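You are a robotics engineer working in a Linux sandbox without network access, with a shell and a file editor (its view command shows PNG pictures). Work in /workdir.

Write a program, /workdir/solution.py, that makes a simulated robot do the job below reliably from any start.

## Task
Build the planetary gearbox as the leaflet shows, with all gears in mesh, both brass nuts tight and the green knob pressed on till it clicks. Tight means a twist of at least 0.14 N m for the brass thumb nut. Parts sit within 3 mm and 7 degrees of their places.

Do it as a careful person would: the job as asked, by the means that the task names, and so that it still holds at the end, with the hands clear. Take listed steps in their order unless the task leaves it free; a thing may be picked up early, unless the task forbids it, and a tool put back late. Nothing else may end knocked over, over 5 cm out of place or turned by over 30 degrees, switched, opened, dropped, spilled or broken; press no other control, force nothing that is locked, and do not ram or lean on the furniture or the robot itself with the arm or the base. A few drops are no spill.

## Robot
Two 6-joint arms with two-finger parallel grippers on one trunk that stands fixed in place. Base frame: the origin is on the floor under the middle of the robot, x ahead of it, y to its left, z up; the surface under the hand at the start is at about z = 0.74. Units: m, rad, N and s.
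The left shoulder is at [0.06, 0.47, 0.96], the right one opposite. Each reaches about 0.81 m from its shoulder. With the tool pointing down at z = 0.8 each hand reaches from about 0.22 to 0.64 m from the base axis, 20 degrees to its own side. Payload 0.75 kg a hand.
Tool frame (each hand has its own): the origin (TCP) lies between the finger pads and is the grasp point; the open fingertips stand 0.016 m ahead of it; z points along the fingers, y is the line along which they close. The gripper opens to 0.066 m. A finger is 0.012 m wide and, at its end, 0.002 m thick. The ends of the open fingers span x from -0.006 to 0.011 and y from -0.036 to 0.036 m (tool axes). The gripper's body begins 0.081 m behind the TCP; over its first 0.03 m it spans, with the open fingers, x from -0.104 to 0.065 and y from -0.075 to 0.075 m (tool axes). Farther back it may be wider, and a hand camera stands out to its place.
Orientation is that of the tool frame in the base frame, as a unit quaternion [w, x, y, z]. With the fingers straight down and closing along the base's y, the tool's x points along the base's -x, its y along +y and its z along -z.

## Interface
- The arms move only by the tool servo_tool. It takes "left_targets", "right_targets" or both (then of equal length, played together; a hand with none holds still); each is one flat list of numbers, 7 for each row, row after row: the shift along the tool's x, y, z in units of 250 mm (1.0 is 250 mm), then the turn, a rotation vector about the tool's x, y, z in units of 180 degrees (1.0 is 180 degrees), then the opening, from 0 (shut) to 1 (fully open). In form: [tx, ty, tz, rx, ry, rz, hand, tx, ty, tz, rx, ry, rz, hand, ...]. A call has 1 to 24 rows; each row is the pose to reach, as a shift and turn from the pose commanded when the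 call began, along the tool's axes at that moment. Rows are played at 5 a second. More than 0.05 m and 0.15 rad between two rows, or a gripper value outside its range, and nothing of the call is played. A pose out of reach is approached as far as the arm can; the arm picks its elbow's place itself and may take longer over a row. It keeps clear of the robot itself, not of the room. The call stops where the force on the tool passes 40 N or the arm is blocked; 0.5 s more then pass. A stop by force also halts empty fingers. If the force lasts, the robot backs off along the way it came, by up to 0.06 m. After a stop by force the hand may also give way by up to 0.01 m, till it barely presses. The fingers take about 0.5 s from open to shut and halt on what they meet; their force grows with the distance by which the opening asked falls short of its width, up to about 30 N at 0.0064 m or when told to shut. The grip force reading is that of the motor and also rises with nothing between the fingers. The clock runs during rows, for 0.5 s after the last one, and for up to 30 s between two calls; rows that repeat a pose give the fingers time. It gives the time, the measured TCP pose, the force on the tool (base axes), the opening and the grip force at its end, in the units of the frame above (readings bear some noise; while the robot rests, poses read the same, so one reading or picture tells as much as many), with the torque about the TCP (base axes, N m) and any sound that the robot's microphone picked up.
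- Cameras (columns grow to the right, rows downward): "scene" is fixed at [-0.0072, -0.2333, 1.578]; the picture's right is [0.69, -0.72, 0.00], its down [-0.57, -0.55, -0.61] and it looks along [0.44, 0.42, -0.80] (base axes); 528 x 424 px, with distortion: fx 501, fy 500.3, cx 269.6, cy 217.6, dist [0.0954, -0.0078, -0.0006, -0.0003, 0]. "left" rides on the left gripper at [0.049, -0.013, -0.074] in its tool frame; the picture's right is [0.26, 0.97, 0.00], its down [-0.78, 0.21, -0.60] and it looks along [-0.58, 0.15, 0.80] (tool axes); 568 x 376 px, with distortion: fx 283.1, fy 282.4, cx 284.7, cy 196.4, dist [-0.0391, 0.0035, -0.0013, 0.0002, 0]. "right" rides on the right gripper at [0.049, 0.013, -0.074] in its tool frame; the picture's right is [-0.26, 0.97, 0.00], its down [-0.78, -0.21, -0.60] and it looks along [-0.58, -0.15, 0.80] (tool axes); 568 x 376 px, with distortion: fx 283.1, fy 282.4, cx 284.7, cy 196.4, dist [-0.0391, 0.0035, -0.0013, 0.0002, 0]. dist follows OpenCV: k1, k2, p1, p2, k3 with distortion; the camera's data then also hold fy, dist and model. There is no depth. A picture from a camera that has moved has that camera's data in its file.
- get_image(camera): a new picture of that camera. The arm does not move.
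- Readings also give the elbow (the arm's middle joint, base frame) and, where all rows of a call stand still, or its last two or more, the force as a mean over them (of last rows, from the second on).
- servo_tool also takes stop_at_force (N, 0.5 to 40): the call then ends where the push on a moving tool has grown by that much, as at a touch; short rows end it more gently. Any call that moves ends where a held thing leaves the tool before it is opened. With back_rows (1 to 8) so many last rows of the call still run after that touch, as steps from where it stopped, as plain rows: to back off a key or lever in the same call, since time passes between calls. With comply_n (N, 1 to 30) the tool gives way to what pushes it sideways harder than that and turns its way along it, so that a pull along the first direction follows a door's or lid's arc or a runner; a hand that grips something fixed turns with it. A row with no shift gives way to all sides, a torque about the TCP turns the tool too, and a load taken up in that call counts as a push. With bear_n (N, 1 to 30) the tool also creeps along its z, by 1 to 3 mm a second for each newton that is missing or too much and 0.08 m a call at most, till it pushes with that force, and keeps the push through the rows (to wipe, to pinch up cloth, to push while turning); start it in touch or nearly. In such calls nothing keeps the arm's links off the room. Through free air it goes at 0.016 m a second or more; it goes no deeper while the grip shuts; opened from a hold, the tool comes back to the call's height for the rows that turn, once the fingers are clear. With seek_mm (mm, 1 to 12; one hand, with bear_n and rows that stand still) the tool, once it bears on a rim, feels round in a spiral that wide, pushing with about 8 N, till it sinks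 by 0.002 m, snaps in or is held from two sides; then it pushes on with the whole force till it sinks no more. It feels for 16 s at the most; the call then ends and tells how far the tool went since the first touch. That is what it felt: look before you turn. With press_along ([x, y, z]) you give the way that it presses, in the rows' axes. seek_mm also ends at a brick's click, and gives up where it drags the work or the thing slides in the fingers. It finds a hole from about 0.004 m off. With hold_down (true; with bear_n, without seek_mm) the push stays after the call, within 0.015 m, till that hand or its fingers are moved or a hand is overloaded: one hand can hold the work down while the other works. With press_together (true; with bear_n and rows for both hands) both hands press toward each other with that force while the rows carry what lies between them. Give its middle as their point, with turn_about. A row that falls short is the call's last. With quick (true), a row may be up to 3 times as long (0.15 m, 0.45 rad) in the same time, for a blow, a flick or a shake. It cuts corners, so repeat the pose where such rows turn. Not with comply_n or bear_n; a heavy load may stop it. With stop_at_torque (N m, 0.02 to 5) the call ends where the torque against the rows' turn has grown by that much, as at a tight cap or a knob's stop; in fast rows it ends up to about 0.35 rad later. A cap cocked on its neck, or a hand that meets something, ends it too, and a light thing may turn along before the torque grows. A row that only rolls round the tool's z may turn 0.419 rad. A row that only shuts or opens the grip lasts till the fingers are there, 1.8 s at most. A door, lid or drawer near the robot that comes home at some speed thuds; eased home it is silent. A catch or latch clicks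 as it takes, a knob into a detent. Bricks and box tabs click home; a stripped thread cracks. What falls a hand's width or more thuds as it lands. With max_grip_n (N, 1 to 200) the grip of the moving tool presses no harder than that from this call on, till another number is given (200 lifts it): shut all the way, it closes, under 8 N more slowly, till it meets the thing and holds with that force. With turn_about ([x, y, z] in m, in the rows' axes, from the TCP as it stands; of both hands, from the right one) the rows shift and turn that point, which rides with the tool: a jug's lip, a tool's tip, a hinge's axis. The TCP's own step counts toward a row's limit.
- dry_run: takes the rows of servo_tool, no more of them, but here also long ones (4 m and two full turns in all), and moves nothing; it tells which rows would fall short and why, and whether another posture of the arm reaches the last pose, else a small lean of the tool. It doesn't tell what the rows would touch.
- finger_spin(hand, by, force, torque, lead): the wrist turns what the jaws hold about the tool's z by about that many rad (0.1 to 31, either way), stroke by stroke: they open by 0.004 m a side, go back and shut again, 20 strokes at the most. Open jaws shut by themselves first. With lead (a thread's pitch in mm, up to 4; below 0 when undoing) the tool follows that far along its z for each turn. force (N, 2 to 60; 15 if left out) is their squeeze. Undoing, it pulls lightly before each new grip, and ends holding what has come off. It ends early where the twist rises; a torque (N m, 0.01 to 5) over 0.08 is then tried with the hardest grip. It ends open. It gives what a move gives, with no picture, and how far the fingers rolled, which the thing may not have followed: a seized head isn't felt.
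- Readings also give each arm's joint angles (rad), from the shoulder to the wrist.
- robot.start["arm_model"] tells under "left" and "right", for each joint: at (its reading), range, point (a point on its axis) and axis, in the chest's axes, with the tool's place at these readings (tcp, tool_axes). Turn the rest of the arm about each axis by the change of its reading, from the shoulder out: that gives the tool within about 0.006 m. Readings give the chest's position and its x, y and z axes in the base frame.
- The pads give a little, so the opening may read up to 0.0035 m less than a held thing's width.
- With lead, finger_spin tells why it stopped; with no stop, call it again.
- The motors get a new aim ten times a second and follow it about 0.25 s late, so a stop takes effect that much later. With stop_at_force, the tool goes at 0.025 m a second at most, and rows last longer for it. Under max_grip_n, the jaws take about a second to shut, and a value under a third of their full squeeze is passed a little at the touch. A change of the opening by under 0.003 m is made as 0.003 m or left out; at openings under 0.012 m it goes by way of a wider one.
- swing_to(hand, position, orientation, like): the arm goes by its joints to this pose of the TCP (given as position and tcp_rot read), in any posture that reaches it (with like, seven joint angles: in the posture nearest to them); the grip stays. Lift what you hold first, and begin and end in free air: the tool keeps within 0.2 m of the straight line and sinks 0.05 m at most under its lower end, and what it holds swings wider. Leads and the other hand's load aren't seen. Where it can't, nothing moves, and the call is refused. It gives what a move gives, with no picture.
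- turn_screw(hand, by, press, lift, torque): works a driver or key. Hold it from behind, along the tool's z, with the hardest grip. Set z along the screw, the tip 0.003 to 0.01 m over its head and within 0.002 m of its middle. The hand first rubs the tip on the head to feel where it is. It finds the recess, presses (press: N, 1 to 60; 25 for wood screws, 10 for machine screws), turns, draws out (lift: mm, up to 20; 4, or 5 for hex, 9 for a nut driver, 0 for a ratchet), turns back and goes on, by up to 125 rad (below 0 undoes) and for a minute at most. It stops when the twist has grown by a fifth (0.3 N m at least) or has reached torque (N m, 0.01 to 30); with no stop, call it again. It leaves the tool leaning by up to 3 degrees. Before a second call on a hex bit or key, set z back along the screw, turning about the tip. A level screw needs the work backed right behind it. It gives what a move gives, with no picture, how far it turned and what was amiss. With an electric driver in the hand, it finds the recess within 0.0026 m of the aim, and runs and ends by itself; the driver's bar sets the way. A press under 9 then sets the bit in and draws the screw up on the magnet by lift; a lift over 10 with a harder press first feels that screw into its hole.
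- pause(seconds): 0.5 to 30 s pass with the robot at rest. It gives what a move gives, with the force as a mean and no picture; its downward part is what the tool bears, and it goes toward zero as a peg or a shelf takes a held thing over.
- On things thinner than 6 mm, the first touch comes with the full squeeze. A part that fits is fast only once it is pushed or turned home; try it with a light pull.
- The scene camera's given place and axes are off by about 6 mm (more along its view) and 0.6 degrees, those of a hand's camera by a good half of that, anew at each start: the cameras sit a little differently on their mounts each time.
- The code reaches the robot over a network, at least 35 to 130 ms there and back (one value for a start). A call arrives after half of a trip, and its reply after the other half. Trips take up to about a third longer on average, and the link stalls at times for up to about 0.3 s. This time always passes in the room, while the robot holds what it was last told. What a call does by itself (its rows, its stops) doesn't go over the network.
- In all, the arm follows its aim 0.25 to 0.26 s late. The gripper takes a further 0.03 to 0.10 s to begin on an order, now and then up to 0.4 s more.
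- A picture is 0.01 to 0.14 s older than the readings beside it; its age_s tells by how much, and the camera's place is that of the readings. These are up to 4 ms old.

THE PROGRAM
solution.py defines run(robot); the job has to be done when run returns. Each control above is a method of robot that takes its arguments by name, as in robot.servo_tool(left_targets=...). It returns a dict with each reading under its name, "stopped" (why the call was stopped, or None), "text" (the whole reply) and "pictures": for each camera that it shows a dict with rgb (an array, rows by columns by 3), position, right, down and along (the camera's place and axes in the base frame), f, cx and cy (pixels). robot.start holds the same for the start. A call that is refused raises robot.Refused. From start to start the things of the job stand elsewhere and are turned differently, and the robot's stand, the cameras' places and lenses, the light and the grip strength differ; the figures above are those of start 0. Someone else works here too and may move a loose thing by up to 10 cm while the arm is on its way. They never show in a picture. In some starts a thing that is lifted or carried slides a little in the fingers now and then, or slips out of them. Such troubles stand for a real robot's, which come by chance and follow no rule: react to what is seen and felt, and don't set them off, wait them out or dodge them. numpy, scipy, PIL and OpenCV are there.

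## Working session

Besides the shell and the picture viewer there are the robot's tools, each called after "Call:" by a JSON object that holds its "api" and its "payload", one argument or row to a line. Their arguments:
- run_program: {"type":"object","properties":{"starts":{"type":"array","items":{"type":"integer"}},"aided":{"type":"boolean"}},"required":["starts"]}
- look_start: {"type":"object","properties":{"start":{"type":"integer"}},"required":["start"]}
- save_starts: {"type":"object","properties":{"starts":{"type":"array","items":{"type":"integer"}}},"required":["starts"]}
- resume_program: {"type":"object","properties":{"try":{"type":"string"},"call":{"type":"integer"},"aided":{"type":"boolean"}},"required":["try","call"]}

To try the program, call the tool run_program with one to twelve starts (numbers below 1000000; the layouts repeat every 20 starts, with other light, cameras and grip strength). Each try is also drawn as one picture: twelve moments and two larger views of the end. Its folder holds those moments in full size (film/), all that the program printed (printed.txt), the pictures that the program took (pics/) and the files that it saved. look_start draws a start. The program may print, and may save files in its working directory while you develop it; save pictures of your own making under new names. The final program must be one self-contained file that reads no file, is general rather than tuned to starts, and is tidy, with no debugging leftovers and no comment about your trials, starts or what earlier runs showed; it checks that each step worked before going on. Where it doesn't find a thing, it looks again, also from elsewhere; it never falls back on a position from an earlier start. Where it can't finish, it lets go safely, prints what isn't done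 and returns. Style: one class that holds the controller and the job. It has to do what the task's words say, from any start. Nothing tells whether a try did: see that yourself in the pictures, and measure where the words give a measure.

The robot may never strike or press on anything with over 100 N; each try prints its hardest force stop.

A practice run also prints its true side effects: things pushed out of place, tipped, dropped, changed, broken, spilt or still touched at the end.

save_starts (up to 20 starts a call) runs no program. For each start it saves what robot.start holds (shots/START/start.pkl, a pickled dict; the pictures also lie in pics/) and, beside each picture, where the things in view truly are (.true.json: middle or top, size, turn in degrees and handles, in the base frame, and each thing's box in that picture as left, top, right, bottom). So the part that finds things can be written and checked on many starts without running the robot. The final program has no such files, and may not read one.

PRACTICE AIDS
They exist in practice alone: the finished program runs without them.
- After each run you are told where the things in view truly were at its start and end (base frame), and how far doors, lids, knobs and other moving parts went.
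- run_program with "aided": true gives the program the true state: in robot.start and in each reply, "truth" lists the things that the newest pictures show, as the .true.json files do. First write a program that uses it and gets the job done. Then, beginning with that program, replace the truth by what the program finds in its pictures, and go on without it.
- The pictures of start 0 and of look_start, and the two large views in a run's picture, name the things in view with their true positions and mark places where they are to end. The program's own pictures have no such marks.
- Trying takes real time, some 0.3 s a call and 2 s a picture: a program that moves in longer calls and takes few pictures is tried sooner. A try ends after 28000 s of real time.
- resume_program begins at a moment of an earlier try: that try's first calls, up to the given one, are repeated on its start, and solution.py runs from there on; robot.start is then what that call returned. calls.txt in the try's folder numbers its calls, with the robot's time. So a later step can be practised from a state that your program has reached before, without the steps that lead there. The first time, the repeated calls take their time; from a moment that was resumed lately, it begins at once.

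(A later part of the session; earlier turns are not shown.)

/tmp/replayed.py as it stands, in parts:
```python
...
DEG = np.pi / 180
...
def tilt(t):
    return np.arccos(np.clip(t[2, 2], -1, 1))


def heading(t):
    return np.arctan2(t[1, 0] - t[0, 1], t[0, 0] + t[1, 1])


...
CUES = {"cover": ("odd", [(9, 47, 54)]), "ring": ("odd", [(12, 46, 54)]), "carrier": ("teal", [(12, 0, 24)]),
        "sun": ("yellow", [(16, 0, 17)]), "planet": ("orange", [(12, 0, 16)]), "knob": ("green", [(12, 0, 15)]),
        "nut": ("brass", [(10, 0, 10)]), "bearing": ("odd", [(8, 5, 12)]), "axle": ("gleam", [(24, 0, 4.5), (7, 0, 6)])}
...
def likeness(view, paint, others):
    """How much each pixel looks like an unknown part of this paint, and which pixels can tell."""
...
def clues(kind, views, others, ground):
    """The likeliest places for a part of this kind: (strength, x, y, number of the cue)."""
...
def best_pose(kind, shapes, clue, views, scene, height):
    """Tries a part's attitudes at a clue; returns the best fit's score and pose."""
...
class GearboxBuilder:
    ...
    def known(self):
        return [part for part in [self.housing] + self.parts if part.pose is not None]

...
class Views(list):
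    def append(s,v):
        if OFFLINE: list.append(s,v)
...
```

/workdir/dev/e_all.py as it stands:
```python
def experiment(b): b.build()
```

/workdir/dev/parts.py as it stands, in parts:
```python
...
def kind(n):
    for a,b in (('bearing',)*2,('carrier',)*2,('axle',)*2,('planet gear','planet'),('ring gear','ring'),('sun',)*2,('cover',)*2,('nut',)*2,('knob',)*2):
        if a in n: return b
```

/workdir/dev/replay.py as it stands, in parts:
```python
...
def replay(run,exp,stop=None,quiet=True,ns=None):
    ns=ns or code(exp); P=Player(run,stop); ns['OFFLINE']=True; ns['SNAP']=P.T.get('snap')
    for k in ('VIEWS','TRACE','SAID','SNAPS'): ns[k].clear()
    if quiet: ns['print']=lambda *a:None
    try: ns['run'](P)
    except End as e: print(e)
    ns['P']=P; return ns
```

```bash
cd /workdir; cat dev/lg.sh; for r in 102 103 104 106 107 109 110; do echo == $r; grep "teeth" runs/035_start$r/said.txt | grep -v TROUBLE; done; grep -n "" runs/035_start103/said.txt | awk '/SNAP axle/{c++} c>=3' | grep -v "   reach\|  sees" | cut -c1-200 | head -120
```

```text
#!/bin/bash
# compact log: lg.sh RUNGLOB [lines]
cat $(ls -d /workdir/runs/$1*|head -1)/said.txt | grep -v "   reach\|sees\|  at\|  shut\|SNAP\|found\|calib\|board\|  grip" | awk '/   in /{n++; last=$0; next} {if(n)print n" steps; last:",last; n=0; print} END{if(n)print n" steps; last:",last}' | tr -s ' ' | cut -c1-170 | tail -${2:-70}
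== 102
[442]   teeth [0.28 0.19 0.05]
== 103
[432]   teeth [2.17 1.53 0.48]
[479]   teeth [0.19 2.06 0.67]
[533]   teeth [1.51 0.12 2.04]
[582]   teeth [3.85 2.64 0.12]
[630]   teeth [1.04 0.69 3.14]
[685]   teeth [3.07 2.61 0.23]
== 104
[410]   teeth [3.44 2.12 0.62]
[464]   teeth [0.55 2.8  1.37]
[513]   teeth [0.83 0.65 2.71]
[571]   teeth [3.5  3.37 1.25]
[643]   teeth [0.91 0.53 2.39]
[705]   teeth [0.16 0.94 0.18]
== 106
[451]   teeth [0.24 1.02 0.84]
== 107
[516]   teeth [2.03 0.9  0.28]
[569]   teeth [0.17 1.66 1.42]
[620]   teeth [2.11 0.05 0.59]
[674]   teeth [0.18 0.61 1.08]
== 109
[547]   teeth [0.68 0.34 0.8 ]
== 110
[470]   teeth [0.83 2.48 2.15]
[536]   teeth [1.58 0.35 2.94]
[598]   teeth [0.97 0.22 0.62]
213:[266] SNAP axle
214:[272]   inspect planet [0.57 0.59] err [ 0.  -0.1  0.1] true [ -35. -175.    7.] tilt 1/0
215:[272] == planet right 25.00 0.36 True [ 0.91 -0.53  5.73]
223:[283]   at [-0.58  0.27  0.84 -0.02 -0.11  0.13]
224:[284]   shut 33.50 34.40 [-0.48  0.55  1.23 -0.09  0.03  0.12]
226:[286]   grip 33.50 [-0.45  0.49  0.79  0.07 -0.36  0.3 ]
227:[286]   place 0.24 True [  3.46 -30.13  26.01] 24.72
228:[286] SNAP held planet
231:[292]   regain 0.13 0.42 0.44 0.40 [ -0.21  -1.42  -0.06  -6.69  -0.36 -13.39]
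232:[292]    in [ 0.51 -1.29] 20.57 13.80 tilt 6.43 F -0.30 0
234:[294]    in [-0.46 -0.91] 18.97 9.97 tilt 7.21 F -1.13 0
236:[296]    in [1.01 0.12] 18.54 5.82 tilt 7.76 F -1.97 0
238:[298]    in [ 0.24 -0.29] 18.74 2.25 tilt 9.56 F -0.79 0
240:[300]    in [-0.8 -0.5] 18.43 1.09 tilt 10.36 F -0.66 0
242:[302]    in [ 0.32 -0.22] 15.05 0.76 tilt 10.44 F -0.88 0
244:[304]    in [-1.55 -0.57] 14.51 0.53 tilt 11.22 F 0.05 0
246:[306]    in [0.42 0.38] 9.91 4.45 tilt 10.55 F -0.71 0
248:[308]    in [-0.29 -0.2 ] 9.09 0.38 tilt 12.07 F -0.28 0
250:[310]    in [-0.26 -0.  ] 6.70 -0.59 tilt 12.31 F 0.75 0
252:[312]    in [0.25 0.33] 1.62 0.57 tilt 11.73 F -0.51 0
254:[314]    in [-0.59 -0.07] 0.71 2.94 tilt 11.81 F 1.14 0
256:[316]    in [ 0.47 -0.44] 1.11 -5.08 tilt 12.87 F 1.58 0
258:[318]    in [-0.17 -0.32] 0.71 -1.28 tilt 11.60 F 3.61 1
260:[320]    in [-0.33 -0.33] 0.70 -0.76 tilt 11.23 F 4.73 2
262:[322]    in [ 0.04 -0.28] 0.59 -1.52 tilt 10.86 F 4.46 3
263:[322] SNAP in planet
265:[326]   left 0.11 -0.57 3.64 0.63 err [-0.5  0.3 -0.7] true [  4. -30.  31.] tilt 4/0
266:[326] SNAP planet
267:[330]   inspect planet [0.4  0.46] err [-0.2 -0.   0.4] true [-145.  -44.    1.] tilt 24/24
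268:[330] == planet left 1.27 0.38 True [-1.06  0.    3.73]
282:[346]   at [-0.31  0.07  0.11 -0.47 -0.49 -0.22]
283:[347]   shut 33.80 34.40 [-0.31 -0.01  0.3  -0.47 -0.49 -0.22]
285:[349]   grip 33.80 [-0.28 -0.12  0.5  -0.07 -0.29 -0.14]
286:[349]   place 0.20 True [-27.03  12.37  26.32] 24.50
287:[349] SNAP held planet
290:[354]    in [ 0.07 -0.47] 23.12 0.09 tilt 0.11 F 0.10 0
292:[356]    in [ 0.18 -1.18] 18.80 0.03 tilt 0.29 F -0.65 0
294:[358]    in [ 0.03 -0.62] 18.70 -0.28 tilt 0.25 F -0.47 0
296:[360]    in [ 1.02 -0.54] 15.95 -0.08 tilt 0.62 F -0.48 0
298:[362]    in [ 0.4  -0.46] 13.07 0.25 tilt 0.60 F -0.58 0
300:[364]    in [ 0.03 -0.01] 10.31 0.11 tilt 0.55 F -0.52 0
302:[366]    in [0.26 0.15] 8.36 0.02 tilt 0.72 F -0.99 0
304:[368]    in [-0.39 -0.74] 5.76 -2.47 tilt 0.67 F -0.74 0
306:[370]    in [-0.24 -1.02] 2.92 -0.99 tilt 1.32 F -1.54 0
308:[372]    in [-0.38 -0.64] 1.11 0.26 tilt 1.49 F -1.50 0
310:[374]    in [-0.04 -0.81] -0.02 0.37 tilt 1.69 F -0.25 0
311:[374] SNAP in planet
313:[378]   left 0.83 -0.27 2.96 0.11 err [ 0.5  0.2 -0. ] true [-27.  12.  31.] tilt 3/0
314:[378] SNAP planet
315:[383]   inspect planet [0.49 0.51] err [-0.2  0.1  0.8] true [-150. -193.   -5.] tilt 1/0
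316:[383] == planet right 35.00 1.31 True [-1.24  0.72  5.95]
324:[394]   at [-0.33  0.59 -0.33 -0.2  -0.27  0.16]
325:[395]   shut 33.50 34.40 [-0.24  0.37 -0.07 -0.09 -0.17  0.19]
327:[397]   grip 33.50 [-0.46  0.18 -0.16 -0.06  0.46  0.18]
328:[397]   place 0.87 True [25.22 17.31 26.06] 35.38
329:[397] SNAP held planet
332:[403]    in [0.72 0.7 ] 20.44 0.92 tilt 0.40 F -0.39 0
334:[405]    in [0.3  0.19] 17.20 0.28 tilt 0.40 F -0.66 0
336:[407]    in [-0.17  1.1 ] 15.83 0.88 tilt 0.80 F 0.56 0
338:[409]    in [ 0.97 -0.67] 13.04 0.26 tilt 0.91 F -0.43 0
340:[411]    in [-0.19  0.45] 8.72 0.78 tilt 1.49 F -0.09 0
342:[413]    in [-0.06 -0.58] 8.36 -0.21 tilt 1.71 F -0.23 0
344:[415]    in [-0.04 -0.13] 4.52 -1.39 tilt 1.71 F 0.45 0
346:[417]    in [ 0.29 -0.16] 1.77 -0.96 tilt 1.08 F 0.83 0
348:[419]    in [-0.44 -0.19] 0.83 -0.82 tilt 0.59 F 0.69 0
350:[421]    in [-0.5  -0.46] 0.71 -1.00 tilt 0.24 F 2.40 1
352:[423]    in [-0.77 -0.58] 0.47 -0.86 tilt 0.54 F 2.76 2
353:[423] SNAP in planet
355:[427]   left 0.29 0.04 0.96 1.01 err [0.5 0.  0. ] true [24. 19. 31.] tilt 1/0
356:[427] SNAP planet
357:[432]   teeth [2.17 1.53 0.48]
358:[432] TROUBLE a planet's teeth are in the ring's way
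359:[432] SNAP trouble
360:[437]   inspect planet [0.5  0.52 0.52] err [ 0.4 -0.5  0.4] true [  5. -29.  31.] tilt 0/0
361:[437]   left 0.05 0.43 0.70 8.04 err [ 0.4 -0.5  0.4] true [  5. -29.  31.] tilt 0/0
362:[437] == planet left 15.20 0.25 True [0.32 0.56 5.59]
369:[446]   at [ 0.08  0.52 -0.39 -0.41 -0.23  0.1 ]
370:[447]   shut 33.50 34.40 [ 0.06  0.49 -0.05 -0.44 -0.22  0.09]
372:[449]   grip 33.50 [-0.45  0.03  0.38 -0.41  0.1   0.48]
373:[449]   place 0.15 True [  5.34 -29.55  26.01] 14.76
374:[449] SNAP held planet
377:[453]    in [-0.41  0.06] 24.40 0.32 tilt 0.28 F 0.53 0
379:[455]    in [ 0.67 -0.02] 20.20 0.52 tilt 0.50 F -0.97 0
381:[457]    in [-0.21 -0.8 ] 17.58 0.71 tilt 0.54 F -0.06 0
383:[459]    in [-0.08  0.18] 14.50 0.20 tilt 0.75 F -0.94 0
385:[461]    in [-0.64  0.92] 13.26 -0.08 tilt 0.70 F 0.64 0
387:[463]    in [-0.23 -0.57] 8.54 0.06 tilt 0.48 F -1.42 0
389:[465]    in [-0.37 -0.24] 7.06 -0.07 tilt 0.54 F -1.11 0
391:[467]    in [-0.83 -0.24] 5.37 0.39 tilt 0.47 F 0.25 0
393:[469]    in [-0.26 -0.12] 1.99 -1.70 tilt 0.57 F -1.51 0
395:[471]    in [-0.41  0.7 ] 0.58 -0.48 tilt 0.37 F 0.42 0
396:[471] SNAP in planet
398:[475]   left 0.39 0.39 1.55 0.62 err [0.3 0.3 0.4] true [  5. -30.  31.] tilt 1/0
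399:[475] SNAP planet
400:[479]   teeth [0.19 2.06 0.67]
401:[479] TROUBLE a planet's teeth are in the ring's way
402:[479] SNAP trouble
403:[484]   inspect planet [0.46 0.5  0.48] err [-0.1 -0.2  0.1] true [-27.  11.  31.] tilt 0/0
404:[484]   left 0.05 -0.26 0.55 7.52 err [-0.1 -0.2  0.1] true [-27.  11.  31.] tilt 0/0
405:[484] == planet left 15.11 0.25 True [-0.32  0.56  5.59]
407:[486] TROUBLE the planet is not where it was
408:[486] SNAP trouble
409:[491]   inspect planet [0.39 0.42 0.41] err [-0.3 -0.4  0.1] true [-27.  11.  31.] tilt 1/0
410:[491]   left 0.32 -0.22 0.59 7.79 err [-0.3 -0.4  0.1] true [-27.  11.  31.] tilt 1/0
411:[491] == planet left 14.38 0.25 True [ 0.56 -0.32  3.59]
418:[500]   at [ 0.79  0.49 -0.56  0.02 -0.18  0.27]
419:[501]   shut 33.50 34.40 [ 0.38  0.07 -0.45  0.18 -0.26  0.18]
421:[503]   grip 33.50 [ 0.32 -0.04  0.13  0.2  -0.55  0.45]
422:[503]   place 0.15 True [-27.11  10.78  26.32] 14.38
423:[503] SNAP held planet
426:[507]    in [ 0.69 -0.76] 20.65 -0.39 tilt 0.15 F -1.04 0
428:[509]    in [0.08 0.93] 18.42 -0.45 tilt 0.39 F -1.13 0
430:[511]    in [-0.2  -0.44] 16.15 -1.05 tilt 0.25 F -0.76 0
432:[513]    in [-0.54  0.14] 14.32 -0.34 tilt 0.27 F 0.26 0
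434:[515]    in [0.14 0.12] 11.19 -0.20 tilt 0.11 F 0.01 0
436:[517]    in [ 0.65 -0.95] 7.44 -0.25 tilt 0.56 F -1.38 0
438:[519]    in [-0.21  0.71] 6.95 -0.04 tilt 0.17 F 0.49 0
440:[521]    in [ 0.21 -0.76] 3.22 -0.76 tilt 0.51 F -0.68 0
442:[523]    in [0.01 0.15] 1.51 -0.56 tilt 0.34 F 0.31 0
444:[525]    in [-0.12 -0.41] -0.36 -1.07 tilt 0.39 F 0.88 0
```

```bash
cd /workdir; grep found runs/035_start101/said.txt | cut -c1-150; dev/lg.sh 035_start101 200 | head -120
```

```text
[52] found cover 0.68 err [ 0.  -0.1  0.5] true [  62. -195.    6.] tilt 0/0
[52] found carrier 0.66 
[52] found sun 0.54 err [ 0.2 -0.2  0. ] true [ -73. -353.   11.] tilt 0/0
[52] found planet 0.59 err [ 0.1 -0.3  0. ] true [ -38. -243.    7.] tilt 0/0
[52] found planet 0.57 err [-0.1 -0.6  0. ] true [-121. -134.    7.] tilt 0/0
[52] found planet 0.57 err [ 0.2 -0.8  0. ] true [ -49. -165.    7.] tilt 0/0
[52] found knob 0.71 err [ 0.7 -0.1  0.7] true [-146. -308.    1.] tilt 26/24
[52] found nut 0.60 err [-0.2 -0.4  0.5] true [-169.  -26.   -6.] tilt 180/180
[52] found nut 0.48 err [-0.4 -0.2  0.9] true [-144. -217.   -3.] tilt 55/51
[52] found bearing 0.71 err [ 0.3 -0.6  0. ] true [-41. 335.  -8.] tilt 0/0
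[52] found axle 0.62 err [ 0. -0.  0.] true [-50. 120.  12.] tilt 0/0
[52] found axle 0.31 err [107.1 162.4   0.1] true [-50. 120.  12.] tilt 0/0
[52] found axle 0.31 err [91.  35.9  0. ] true [-50. 120.  12.] tilt 0/0
[73] SNAP found
[57] inspect axle [0.27 0.26 0.2 0.07] err [108.6 164.1 2.7] true [-50. 120. 12.] tilt 2/0
[61] inspect axle [0.23 0.23 0.1 0.07] err [106.7 162.5 1.9] true [-50. 120. 12.] tilt 1/0
[65] inspect axle [0.26 0.23 0.08 0.07] err [91.9 37.9 0.2] true [-50. 120. 12.] tilt 7/0
[69] inspect axle [0.18 0.27 0.17 0.07] err [ 98.2 148.7 1.4] true [-50. 120. 12.] tilt 1/0
[73] inspect axle [0.18 0.23 0.2 0.07] err [74.3 56.9 -3.1] true [-50. 120. 12.] tilt 0/0
[77] inspect bearing [0.71 0.74] err [ 0.3 -0.5 0.5] true [-41. 335. -8.] tilt 2/0
[77] == bearing left 20.00 4.46 False [ 0.13 -0.5 5.09]
[90] place 4.34 False [-108. 30. 1.] 19.73
[104] inspect bearing [0.58 0.63 0.47] err [ 0.3 -0.5 -0.1] true [-108. 30. 4.] tilt 1/0
[104] == bearing right 35.00 1.73 True [3.58 0.45 6.58]
[118] place 1.60 True [ 0.01 -0.11 8.96] 35.82
9 steps; last: [138] in [-0.52 -0.25] 3.16 0.00 tilt 1.22 F 4.06 3
[142] left 0.49 2.74 1.31 0.00 err [ 0.2 -0.4 2.7] true [ 0. 0. 10.] tilt 1/0
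[149] inspect carrier [0.57 0.59 0.59] err [12.1 5.4 0.7] true [-127. 298. 8.] tilt 1/0
[149] == carrier left 35.00 1.94 True [16.57 0. 9.95]
[161] place 2.36 True [0.19 0.07 8.47] 34.46
6 steps; last: [177] in [-0.33 0.83] -0.41 0.00 tilt 0.26 F -0.12 0
[181] left 0.85 -0.35 0.93 0.00 err [ 6.1 11.4 0.1] true [ 1. -8. 15.] tilt 1/0
[186] inspect axle [0.58 0.63 0.08] err [-0.2 -0.1 -0.8] true [-50. 120. 12.] tilt 2/0
[186] == axle left 35.00 0.71 True [-0.12 -1.43 14.95]
[201] place 0.49 True [-25.47 15.55 17.54] 34.91
7 steps; last: [220] in [ 0.09 -0.35] -0.19 -0.01 tilt 1.03 F -0.21 0
[224] left 0.47 -1.83 0.92 0.00 err [-0.4 -0.5 -2. ] true [-26. 15. 28.] tilt 1/0
[238] inspect axle [0.21 0.21 0.09 0.08] err [ 38.2 178. -17.4] true [-26. 15. 28.] tilt 2/0
[242] inspect axle [0.23 0.21 0.08 0.08] err [ 32.8 193.7 -17.9] true [-26. 15. 28.] tilt 3/0
[247] inspect axle [0.16 0.21 0.18 0.13] err [ 53.1 163. -17.3] true [-26. 15. 28.] tilt 4/0
[251] inspect axle [0. 0.01 0. ] err [-21.8 104.8 -16. ] true [-26. 15. 28.] tilt 0/0
[257] inspect axle [0.28 0.25 0.07 0.06] err [ 67. 145.3 -15.4] true [-26. 15. 28.] tilt 9/0
[295] inspect axle [0.27 0.31 0.11 0.08] err [106.5 244.3 -14.7] true [-26. 15. 28.] tilt 5/0
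[301] inspect axle [0.23 0.29 0.21 0.08] err [103.1 245.9 -15.7] true [-26. 15. 28.] tilt 4/0
[307] inspect axle [0.3 0.29 0.07 0.06] err [ 66.9 140.4 -16.7] true [-26. 15. 28.] tilt 10/0
[344] inspect axle [0.24 0.25 0.09 0.08] err [ 51.3 242.5 -16.1] true [-26. 15. 28.] tilt 4/0
[349] inspect axle [0.28 0.28 0.1 0.09] err [115.1 181.3 -16.2] true [-26. 15. 28.] tilt 2/0
[355] inspect axle [0.21 0.22 0.11 0.07] err [113.9 219.3 -16.8] true [-26. 15. 28.] tilt 7/0
[355] TROUBLE the axle is nowhere to be seen
[368] inspect axle [0.21 0.21 0.07 0.06] err [ 29.8 209.3 -18.3] true [-26. 15. 28.] tilt 6/0
[372] inspect axle [0.19 0.19 0.08 0.06] err [ 34.2 187.1 -16.9] true [-26. 15. 28.] tilt 5/0
[378] inspect axle [0.11 0.28 0.2 0.09] err [ 92. 156.7 -14.6] true [-26. 15. 28.] tilt 1/0
[382] inspect axle [0.27 0.29 0.21 0.08] err [ 51.4 242.4 -14.5] true [-26. 15. 28.] tilt 6/0
[386] inspect axle [0.25 0.25 0.1 0.1 ] err [116. 181.8 -17.4] true [-26. 15. 28.] tilt 1/0
[391] inspect axle [0.23 0.21 0.1 0.08] err [114.1 221.2 -15.1] true [-26. 15. 28.] tilt 3/0
[430] inspect axle [0.2 0.21 0.1 0.07] err [ 82.4 268.1 -16.2] true [-26. 15. 28.] tilt 0/0
[434] inspect axle [0.35 0.33 0.08 0.08] err [ 31.3 203.4 -18.4] true [-26. 15. 28.] tilt 1/0
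[434] == axle left 15.00 3.16 False [ 0.18 -0.62 14.59]
[446] TROUBLE the fingers did not close on the axle as planned
[451] inspect axle [0.19 0.22 0.09 0.07] err [ 32.4 202.7 -16.9] true [-26. 15. 28.] tilt 5/0
[464] inspect axle [0.28 0.27 0.08 0.06] err [ 86.6 268.4 -16.6] true [-26. 15. 28.] tilt 4/0
[470] inspect axle [0.26 0.29 0.29 0.09] err [105.7 172.1 -15.5] true [-26. 15. 28.] tilt 6/0
[476] inspect axle [0.24 0.27 0.21 0.07] err [129.1 202. -16.5] true [-26. 15. 28.] tilt 4/0
[481] inspect axle [0.28 0.27 0.1 0.07] err [ 85.6 267.4 -17. ] true [-26. 15. 28.] tilt 2/0
[485] inspect axle [0.19 0.22 0.11 0.06] err [ 32.3 203.3 -17.2] true [-26. 15. 28.] tilt 1/0
[490] inspect axle [0.27 0.24 0.12 0.07] err [ 68. 140.9 -17.6] true [-26. 15. 28.] tilt 9/0
[528] inspect axle [0.21 0.3 0.19 0.09] err [104.3 246. -15.8] true [-26. 15. 28.] tilt 2/0
[534] inspect axle [0.22 0.28 0.23 0.09] err [ 65.3 147.8 -16.1] true [-26. 15. 28.] tilt 4/0
[539] inspect axle [0.05 0.06 0.05 0.02] err [132.5 372.4 -27. ] true [-26. 15. 28.] tilt 3/0
[578] inspect axle [0.22 0.2 0.09 0.07] err [ 94.3 282.9 -14.5] true [-26. 15. 28.] tilt 5/0
[582] inspect axle [0.26 0.24 0.09 0.08] err [ 59.8 162.7 -14.9] true [-26. 15. 28.] tilt 8/0
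[582] TROUBLE the axle is nowhere to be seen
[596] inspect axle [0.18 0.28 0.18 0.06] err [123.5 247.5 -18.2] true [-26. 15. 28.] tilt 2/0
[602] inspect axle [0.25 0.27 0.24 0.07] err [130.6 226. -16.4] true [-26. 15. 28.] tilt 1/0
[608] inspect axle [0.06 0.3 0.27 0.08] err [118.1 188.1 -17.1] true [-26. 15. 28.] tilt 4/0
[612] inspect axle [0.25 0.21 0.11 0.08] err [ 94.7 282.9 -16. ] true [-26. 15. 28.] tilt 8/0
[616] inspect axle [0.26 0.24 0.22 0.05] err [ 61. 161.4 -16.2] true [-26. 15. 28.] tilt 7/0
[687] inspect axle [0.23 0.28 0.2 0.07] err [117.3 257.6 -19. ] true [-26. 15. 28.] tilt 3/0
[691] inspect axle [0.24 0.24 0.08 0.07] err [ 59.8 162.7 -14.2] true [-26. 15. 28.] tilt 9/0
[696] inspect axle [0.21 0.22 0.12 0.1 ] err [116. 207.8 -13.8] true [-26. 15. 28.] tilt 2/0
[696] TROUBLE the axle is nowhere to be seen
[710] inspect axle [0.24 0.3 0.27 0.08] err [126.9 219.1 -14.9] true [-26. 15. 28.] tilt 3/0
[716] inspect axle [0.08 0.26 0.23 0.07] err [130.8 216.9 -15.8] true [-26. 15. 28.] tilt 5/0
[722] inspect axle [0.28 0.23 0.11 0.08] err [ 96.2 282.5 -16.8] true [-26. 15. 28.] tilt 3/0
[727] inspect axle [0.28 0.3 0.24 0.07] err [ 92.3 172.5 -16. ] true [-26. 15. 28.] tilt 4/0
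[733] inspect axle [0.21 0.22 0.09 0.08] err [115.9 206.5 -14.5] true [-26. 15. 28.] tilt 3/0
[770] inspect axle [0.22 0.19 0.12 0.09] err [ 98.8 286.6 -17.4] true [-26. 15. 28.] tilt 3/0
[775] inspect axle [0.28 0.23 0.09 0.09] err [126. 211.6 -14. ] true [-26. 15. 28.] tilt 3/0
[814] inspect axle [0.22 0.25 0.21 0.07] err [117.1 257.8 -16.7] true [-26. 15. 28.] tilt 4/0
[818] inspect axle [0.16 0.25 0.09 0.07] err [ 58.6 158. -15.9] true [-26. 15. 28.] tilt 2/0
[818] TROUBLE the axle is nowhere to be seen
[831] inspect axle [0.1 0.28 0.12 0.08] err [114.8 256.9 -14.8] true [-26. 15. 28.] tilt 1/0
[836] inspect axle [0.19 0.2 0.1 0.08] err [118.4 210.3 -16. ] true [-26. 15. 28.] tilt 0/0
[842] inspect axle [0.07 0.31 0.2 0.07] err [129.5 211.4 -17.7] true [-26. 15. 28.] tilt 2/0
[848] inspect axle [0.23 0.23 0.11 0.09] err [ 94.5 283.9 -18.6] true [-26. 15. 28.] tilt 5/0
[853] inspect axle [0.22 0.23 0.22 0.05] err [ 60.8 157.1 -16.2] true [-26. 15. 28.] tilt 5/0
[890] inspect axle [0.23 0.16 0.07 0.07] err [ 99.2 282.9 -17.3] true [-26. 15. 28.] tilt 10/0
[895] inspect axle [0.25 0.24 0.1 0.1 ] err [117.6 214.5 -13.6] true [-26. 15. 28.] tilt 2/0
[934] inspect axle [0.32 0.34 0.09 0.07] err [ 59.3 161.6 -15.9] true [-26. 15. 28.] tilt 2/0
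[934] == axle left 20.00 3.17 False [ 0.61 -0.59 14.65]
[939] TROUBLE the axle is not where it was
```

View /workdir/runs/035_start101/film.png

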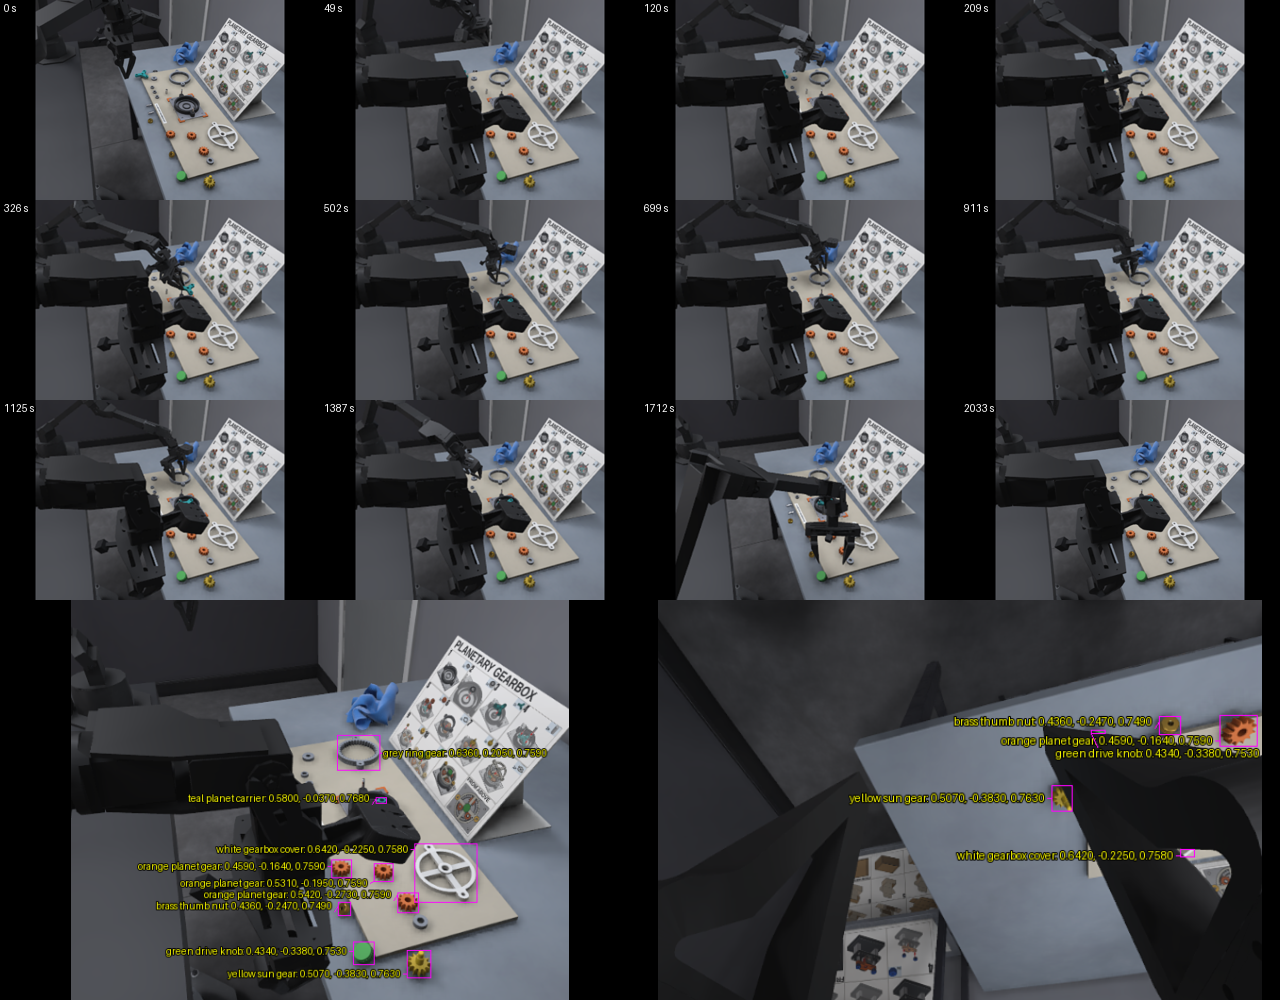

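```bash
cd /workdir; cat dev/replay.py; cat src/d_see.py
```

```text
"""offline replay of a taped run with the current sources:  ns=replay(run, experiment file)"""
import sys,glob,re,pickle,os,json
sys.path.insert(0,'/workdir/dev')
import numpy as np,cv2
from plot import grid,plot
class End(BaseException): pass
class Player:
    class Refused(Exception): pass
    def __init__(s,run,stop=None):
        s.dir=glob.glob(f'/workdir/runs/{run}*')[0]; s.T=pickle.load(open(s.dir+'/tape.pkl','rb')); s.n=0; s.stop=stop; s.worst=0
        s.files=sorted(glob.glob(s.dir+'/pics/*.png'),key=lambda f:int(os.path.basename(f).split('_')[0])); s.start=s.T['start']
        first=min(int(os.path.basename(f).split('_')[0]) for f in s.files)
        for c,p in s.start['pictures'].items(): p['rgb']=np.zeros((376,568,3),np.uint8)
        s.pics=s.files[len(s.files)-sum(l[0]=='get_image' for l in s.T['log']):]; s.k=0
    def __getattr__(s,name):
        def call(**k):
            if s.n>=len(s.T['log']) or s.n==s.stop: raise End('end of tape')
            n,k0,r=s.T['log'][s.n]
            if n!=name or (name=='get_image' and k!=k0): raise End(f'diverged at {s.n}: {name} for {n}')
            s.n+=1
            if isinstance(r,str): raise s.Refused(r)
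            if name=='get_image':
                r=dict(r,pictures={k['camera']:dict(r['pictures'][k['camera']],rgb=cv2.imread(s.pics[s.k])[:,:,::-1])}); s.k+=1
            return r
        return call
def code(exp=None):
    src=''.join(open(f).read() for f in sorted(glob.glob('/workdir/src/[a-z]_*.py')))
    out=re.sub(r'(?m)^( *)#~ ',r'\1',src)+'\n\n'+open('/workdir/dev/hooks.py').read()+'\n'+(open('/workdir/dev/'+exp).read() if exp else '')
    open('/tmp/replayed.py','w').write(out); ns={}; exec(compile(out,'/tmp/replayed.py','exec'),ns); return ns
def replay(run,exp,stop=None,quiet=True,ns=None):
    ns=ns or code(exp); P=Player(run,stop); ns['OFFLINE']=True; ns['SNAP']=P.T.get('snap')
    for k in ('VIEWS','TRACE','SAID','SNAPS'): ns[k].clear()
    if quiet: ns['print']=lambda *a:None
    try: ns['run'](P)
    except End as e: print(e)
    ns['P']=P; return ns
# ---------------------------------------------------------------- seeing

def make_view(picture):
    image = picture["rgb"].astype(np.float32)
    rotation = np.array([picture["right"], picture["down"], picture["along"]], float).T
    return Record(image=cv2.GaussianBlur(image, (0, 0), 0.6), gain=np.ones(3), fingers=[], bare=None,
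                  size=np.array(image.shape[1::-1]), dist=np.array(picture["dist"], float),
                  focal=np.array([picture["f"], picture["fy"]]),
                  centre=np.array([picture["cx"], picture["cy"]]),
                  pose=pose(Rotation.from_matrix(rotation).as_matrix(),
                            1000 * np.array(picture["position"])))


def distort(view, flat):
    k1, k2, p1, p2 = view.dist[:4]
    x, y = flat[..., 0], flat[..., 1]
    r2 = np.minimum(x * x + y * y, 3.0)
    scale = 1 + k1 * r2 + k2 * r2 * r2
    return np.stack([x * scale + 2 * p1 * x * y + p2 * (r2 + 2 * x * x),
                     y * scale + p1 * (r2 + 2 * y * y) + 2 * p2 * x * y], -1)


def project(view, points):
    """Pixels of points in the camera's frame."""
    return distort(view, points[..., :2] / np.maximum(points[..., 2:], 1.0)) * view.focal + view.centre


def pixels_of(view, points):
    """Pixels of points in the work frame."""
    return project(view, carry(inv(view.pose), points))


def rays(view, pixels):
    """Directions in the work frame through these pixels."""
    seen = (np.asarray(pixels, float) - view.centre) / view.focal
    flat = seen.copy()
    for _ in range(4):
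        flat += seen - distort(view, flat)
    return unit(np.concatenate([flat, np.ones_like(flat[..., :1])], -1)) @ view.pose[:3, :3].T


def inside(view, pixels, margin=3):
    return ((pixels > margin) & (pixels < view.size - 1 - margin)).all(-1)


def sample(image, pixels):
    pixels = pixels.astype(np.float32)
    return cv2.remap(image, pixels[..., 0], pixels[..., 1], cv2.INTER_LINEAR,
                     borderMode=cv2.BORDER_REPLICATE)


def finger_depth(view, directions):
    """How far these rays go before they meet a finger."""
    local = directions @ view.pose[:3, :3]
    depth = np.full(len(local), np.inf)
    for planes in view.fingers:
        rate = local @ planes[:, :3].T + 1e-12
        reach = -planes[:, 3] / rate
        enter = np.where(rate < 0, reach, 0).max(1)
        depth = np.where(enter < np.where(rate > 0, reach, depth[:, None]).min(1),
                         np.minimum(enter, depth), depth)
    return depth


def cast(view, directions, scene):
    """What these rays meet: its distance, its place in the scene list, its paint and its light."""
    eye = view.pose[:3, 3]
    depth = np.where(directions[:, 2] < -0.01, (TABLE - eye[2]) / np.minimum(directions[:, 2], -0.01), 5e3)
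    owner = np.full(len(depth), -1)
    paint, light = np.zeros(len(depth), int), np.ones(len(depth))
    for index, body in enumerate(scene):
        shape = body.shape
        o, d = carry(inv(body.pose), eye), directions @ body.pose[:3, :3] + 1e-9
        a, b = (shape.lo - 0.1 - o) / d, (shape.hi + 0.1 - o) / d
        near, far = np.maximum(np.minimum(a, b).max(1), 0), np.minimum(np.maximum(a, b).min(1), depth)
        k = np.flatnonzero(far > near)
        if not len(k):
            continue
        count = min(int((far - near)[k].max() / 0.6) + 3, 110)
        t = (near[k, None] + (far - near)[k, None] * np.linspace(0, 1, count)).astype(np.float32)
        o, d = o.astype(np.float32), d[k].astype(np.float32)
        cell = shape.cell_of(o[0] + d[:, :1] * t, o[1] + d[:, 1:2] * t)
        z = o[2] + d[:, 2:] * t
        low, top = shape.low.take(cell), shape.top.take(cell)
        full = (z >= low) & (z <= top)
        row = np.flatnonzero(full.any(1))
        first = full[row].argmax(1)
        before = z[row, np.maximum(first - 1, 0)]
        rise = body.pose[2, 2]
        wall = 0.9 * np.sqrt(max(0.0, 1 - rise * rise))
        facing = np.where(before > top[row, first], rise, np.where(before < low[row, first], -rise, wall))
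        k = k[row]
        depth[k], owner[k] = t[row, first], index
        paint[k], light[k] = shape.paints.take(cell[row, first]), 0.58 + 0.42 * facing
    finger = finger_depth(view, directions)
    hidden = finger < depth
    depth[hidden], owner[hidden], paint[hidden] = finger[hidden], -2, 1
    return depth, owner, paint, light


def hue(colours):
    return colours / (colours.sum(-1, keepdims=True) + 45) - colours.mean(-1, keepdims=True) / (
        colours.sum(-1, keepdims=True) + 45)


def expected_edges(view, body, scene, most=500):
    """The edges of a body that the view should show, with the colours on their two sides."""
    local = inv(view.pose) @ body.pose
    rows = outline_points(body.shape, inv(local)[:3, 3])
    points = carry(local, rows[:, :3])
    uv = project(view, points)
    keep = (points[:, 2] > 15) & inside(view, uv, 4)
    rows, points, uv = rows[keep], points[keep], uv[keep]
    along = unit(project(view, points + 0.1 * rows[:, 3:6] @ local[:3, :3].T) - uv)
    normal = along[:, ::-1] * [1, -1]
    grid = 2.5
    while True:
        key = (uv // grid) @ [1, 1000] + 1e6 * rows[:, 7]
        k = np.unique(key, return_index=True)[1]
        if len(k) <= 1.8 * most:
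            break
        grid *= 1.4
    rows, points, uv, normal = rows[k], points[k], uv[k], normal[k]
    distance = np.linalg.norm(points, axis=1)
    aside = normal * np.maximum(1.2, 0.7 + 0.9 * rows[:, 6] * view.focal[0] / distance)[:, None]
    directions = rays(view, np.r_[uv - aside, uv + aside])
    depth, owner, paint, light = (a.reshape(2, -1) for a in cast(view, directions, scene))
    slack = 1.2 + rows[:, 6] + 5 * distance / view.focal[0]
    own = owner == next(i for i, other in enumerate(scene) if other is body)
    seen = ((depth > distance - 1.5 * slack).all(0) & (owner != -2).all(0)
            & (own & (depth < distance + 2 * slack)).any(0))
    colours = COLOURS[paint] * light[..., None] * view.gain
    mirror = MIRRORS[paint].any(0)
    seen &= mirror & (paint[0] != paint[1]) | (np.abs(colours[1] - colours[0]).max(1) > 6)
    return Record(view=view, body=body, points=rows[seen, :3], uv=uv[seen], normal=normal[seen],
                  colours=colours[:, seen], mirror=mirror[seen], own=own[:, seen],
                  sheen=(MIRRORS[paint] * np.where(light < 0.8, 0.12, 0.04))[:, seen])


def edge_filter(edges):
    """For each edge, the colour weights that give 1 for the expected step across it."""
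    change = edges.colours[1] - edges.colours[0]
    mean = unit(edges.colours.sum(0))
    weights = change - 0.85 * mean * (change * mean).sum(1, keepdims=True)
    return weights / ((weights * change).sum(1, keepdims=True) + 12)


def find_edges(edges, reach):
    """Looks across each expected edge and notes the likeliest steps of colour."""
    steps = np.arange(-reach - 2, reach + 2.01, 0.5)
    line = sample(edges.view.image, edges.uv[:, None] + edges.normal[:, None] * steps[:, None])
    change = line[:, 4:] - line[:, :-4]
    answer = np.einsum("nsc,nc->ns", change, edge_filter(edges))
    plain = edges.mirror & (np.abs(hue(edges.colours / edges.view.gain)).max((0, 2)) < 0.06)
    answer[plain] = np.linalg.norm(change[plain], axis=2) / 60
    left, mid, right = answer[:, 1:-3], answer[:, 2:-2], answer[:, 3:-1]
    strong = np.linalg.norm(change[:, 2:-2], axis=2)
    weight = np.where((mid >= left) & (mid > right) & (mid > 0),
                      mid * mid / (mid * mid + 0.04) * strong ** 2 / (strong ** 2 + 25), 0)
    for side, colours in enumerate((line[:, :-8], line[:, 8:])):
        wanted = hue(edges.colours[side] / edges.view.gain)[:, None]
        allowed = 0.035 + 0.5 * np.linalg.norm(wanted, axis=2) + edges.sheen[side, :, None]
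        off = np.linalg.norm(hue(colours / edges.view.gain) - wanted, axis=2) / allowed
        floor = np.where(edges.own[side], 0.02, 0.3)[:, None]
        weight *= floor + (1 - floor) / (1 + off ** 4)
    best = np.argsort(-weight, 1)[:, :4]
    place = steps[4:-4] + 0.25 * (right - left) / np.maximum(2 * mid - left - right, 1e-6)
    edges.weight = np.take_along_axis(weight, best, 1)
    edges.found = np.clip(np.take_along_axis(place, best, 1), -reach - 1, reach + 1)
    return edges


def pixel_slopes(view, points, normal):
    """How far the pixels of points in the camera's frame go along the normals, for small steps."""
    slope = normal * view.focal / points[:, 2:]
    slope = np.c_[slope, -(slope * points[:, :2]).sum(1) / points[:, 2]]
    return np.c_[slope, np.cross(points, slope)]


def edge_misfit(edges, sigma):
    """How far each edge lies from what was found, the trust in that, and how poses change it."""
    view = edges.view
    local = inv(view.pose) @ edges.body.pose
    points = carry(local, edges.points)
    off = edges.found - ((project(view, points) - edges.uv) * edges.normal).sum(1, keepdims=True)
    share = edges.weight * np.exp(-0.5 * (off / sigma) ** 2)
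    total = share.sum(1)
    trust = total / (total + 0.15) * edges.weight.max(1)
    slopes = pixel_slopes(view, points, edges.normal)
    own = slopes[:, :3] @ local[:3, :3]
    return (share * off).sum(1) / (total + 1e-9), trust, -slopes, np.c_[own, np.cross(edges.points, own)]


def agreement(edges):
    """The share of the expected edges that the picture shows within a pixel."""
    if not len(edges.uv):
        return 0.0
    points = carry(inv(edges.view.pose) @ edges.body.pose, edges.points)
    off = edges.found - ((project(edges.view, points) - edges.uv) * edges.normal).sum(1, keepdims=True)
    return float((edges.weight * np.exp(-0.5 * off ** 2)).max(1).sum() / (len(off) + 3))


def fit(views, bodies, scene, free, spread, reaches=(7, 3), most=500):
    """Moves the free cameras and bodies, within their spread, onto the edges in the pictures.

    Returns the pull on them (their steps are spread @ pull), its information, and the edges.
    """
    start = [thing.pose for thing in free]
    slot = {id(thing): 6 * i for i, thing in enumerate(free)}
    size = 6 * len(free)
    moved, pull, info, sets = np.zeros(size), np.zeros(size), np.zeros((size, size)), []
    for reach in reaches:
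        sets = [expected_edges(view, body, scene, most) for view in views for body in bodies]
        sets = [find_edges(edges, reach) for edges in sets if len(edges.uv) >= 6]
        for sigma in np.geomspace(0.6 * reach, max(0.7, 0.2 * reach), 5):
            info, pull = np.zeros((size, size)), np.zeros(size)
            for edges in sets:
                off, trust, by_camera, by_body = edge_misfit(edges, sigma)
                slopes = np.zeros((len(off), size))
                for thing, columns in ((edges.view, by_camera), (edges.body, by_body)):
                    if id(thing) in slot:
                        slopes[:, slot[id(thing)]:slot[id(thing)] + 6] = columns
                trust = trust / (0.5 * sigma) ** 2 / (1 + trust.sum() / 40)
                info += slopes.T @ (slopes * trust[:, None])
                pull += slopes.T @ (trust * off)
            pull = np.linalg.solve(np.eye(size) + info @ spread, pull + info @ moved)
            moved = spread @ pull
            for i, thing in enumerate(free):
                thing.pose = start[i] @ step(moved[6 * i:6 * i + 6])
    return pull, info, sets


def sighting_doubt(view, body):
    """The spread of the errors in a body's pose that one picture cannot be rid of, most of all in range."""
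    way = body.shape.middle - carry(inv(body.pose), view.pose[:3, 3])
    radius = np.linalg.norm(body.shape.hi - body.shape.lo) / 3
    pixel = np.linalg.norm(way) / view.focal[0]
    errors = np.c_[adjoint(shift(*-body.shape.middle)) * pixel * np.repeat([0.3, 1 / radius], 3),
                   np.r_[way * pixel / radius, 0, 0, 0]]
    return errors @ errors.T


def edge_answers(sets, softness, moved):
    """How well a picture's slopes follow the expected edges, for each way of moving these.

    moved(points, pixels) gives the moved edges' pixels, one row for each edge.
    """
    view = sets[0].view
    points = np.vstack([carry(e.body.pose, e.points) for e in sets])
    uv, normal = (np.vstack([getattr(e, name) for e in sets]) for name in ("uv", "normal"))
    weights = np.vstack([edge_filter(e) for e in sets])
    soft = cv2.GaussianBlur(view.image, (0, 0), softness)
    slopes = [cv2.Sobel(soft, -1, *d) / 2.5 for d in ((1, 0), (0, 1))]
    chosen, total = np.linspace(0, len(uv) - 1, min(len(uv), 260)).astype(int), 0
    for k in np.array_split(chosen, 8):
        where = moved(points[k], uv[k])
        answer = sum(np.einsum("nsc,nc->ns", sample(slopes[a], where), weights[k] * normal[k, a, None])
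                     for a in (0, 1))
        total = total + (np.clip(answer, -0.2, 0.5) * inside(view, where)).sum(0)
    return total / len(chosen)


def best_slide(sets, reach, stride):
    """The slide of the picture, in pixels, that lays the most expected edges on real ones."""
    line = np.arange(-reach, reach + 0.01, stride)
    slides = np.stack(np.meshgrid(line, line), -1).reshape(-1, 2)
    return slides[edge_answers(sets, 0.7 * stride, lambda _, uv: uv[:, None] + slides).argmax()]


def sweep(sets, offsets, softness):
    """How well the bodies' edges lie on real ones when the bodies are shifted by these offsets."""
    return edge_answers(sets, softness, lambda points, _: pixels_of(sets[0].view, points[:, None] + offsets))
```

```bash
cd /workdir; cat > dev/t28.py <<'EOF'
# survey of a run: clues and fits of one kind.  t28.py RUN KIND
from replay import *
ns=replay(sys.argv[1],'e_all.py',stop=53); globals().update({k:v for k,v in ns.items() if k not in('run','print')})
b=ns['B']; kind=sys.argv[2]; V=b.overview
order=list(CUES); others=[b.housing]+[p for p in b.known()[1:] if order.index(p.kind)<order.index(kind)]
print([p.kind for p in b.known()])
C=clues(kind,V,others,b.ground)
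for c in C[:6]:
    sc,w=best_pose(kind,b.shapes,c,V,[b.board]+others,b.ground); print(np.round(c,2),round(sc,2),w[:3,3],tilt(w)/DEG,heading(w)/DEG)
ims=[]
for v in V[int(sys.argv[3]):int(sys.argv[4])]:
    like,valid=likeness(v,CUES[kind][0],others)
    ims+= [v.image[::2,::2,::-1].clip(0,255).astype(np.uint8), np.dstack([like*255*valid,like*255*valid,like*255*valid+80*~valid]).clip(0,255).astype(np.uint8)]
while len(ims)%4: ims.append(ims[-1]*0)
cv2.imwrite('v/a.png',cv2.resize(np.vstack([np.hstack(ims[k:k+4]) for k in range(0,len(ims),4)]),None,fx=1.3,fy=1.3))
EOF
python dev/t28.py 035_start101 ring 8 16
```

```text
end of tape
['housing', 'bearing', 'carrier', 'axle', 'axle', 'axle', 'planet', 'planet', 'planet', 'sun', 'cover', 'nut', 'nut', 'knob']
[  0.53  49.   212.5    0.  ] 0.16 [ 49.64 213.88  13.28] 15.48203337780585 120.70269291090517
[  0.32 146.5  391.     0.  ] 0.04 [148.06 388.32   0.86] 16.183897180628104 -128.31187175591296
[  0.25 100.   275.5    0.  ] 0.05 [100.25 278.41  21.09] 23.730808599546595 -179.23938297916396
[  0.23 128.5  256.     0.  ] 0.11 [130.42 254.62  15.35] 14.82276660209586 77.97804961186337
[  0.22 -48.5  289.     0.  ] 0.08 [-44.85 290.45  20.68] 15.15658769438376 72.96391523650009
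[  0.19 127.   175.     0.  ] 0.1 [123.62 170.18   3.06] 16.535643992252034 28.99271696805271
```

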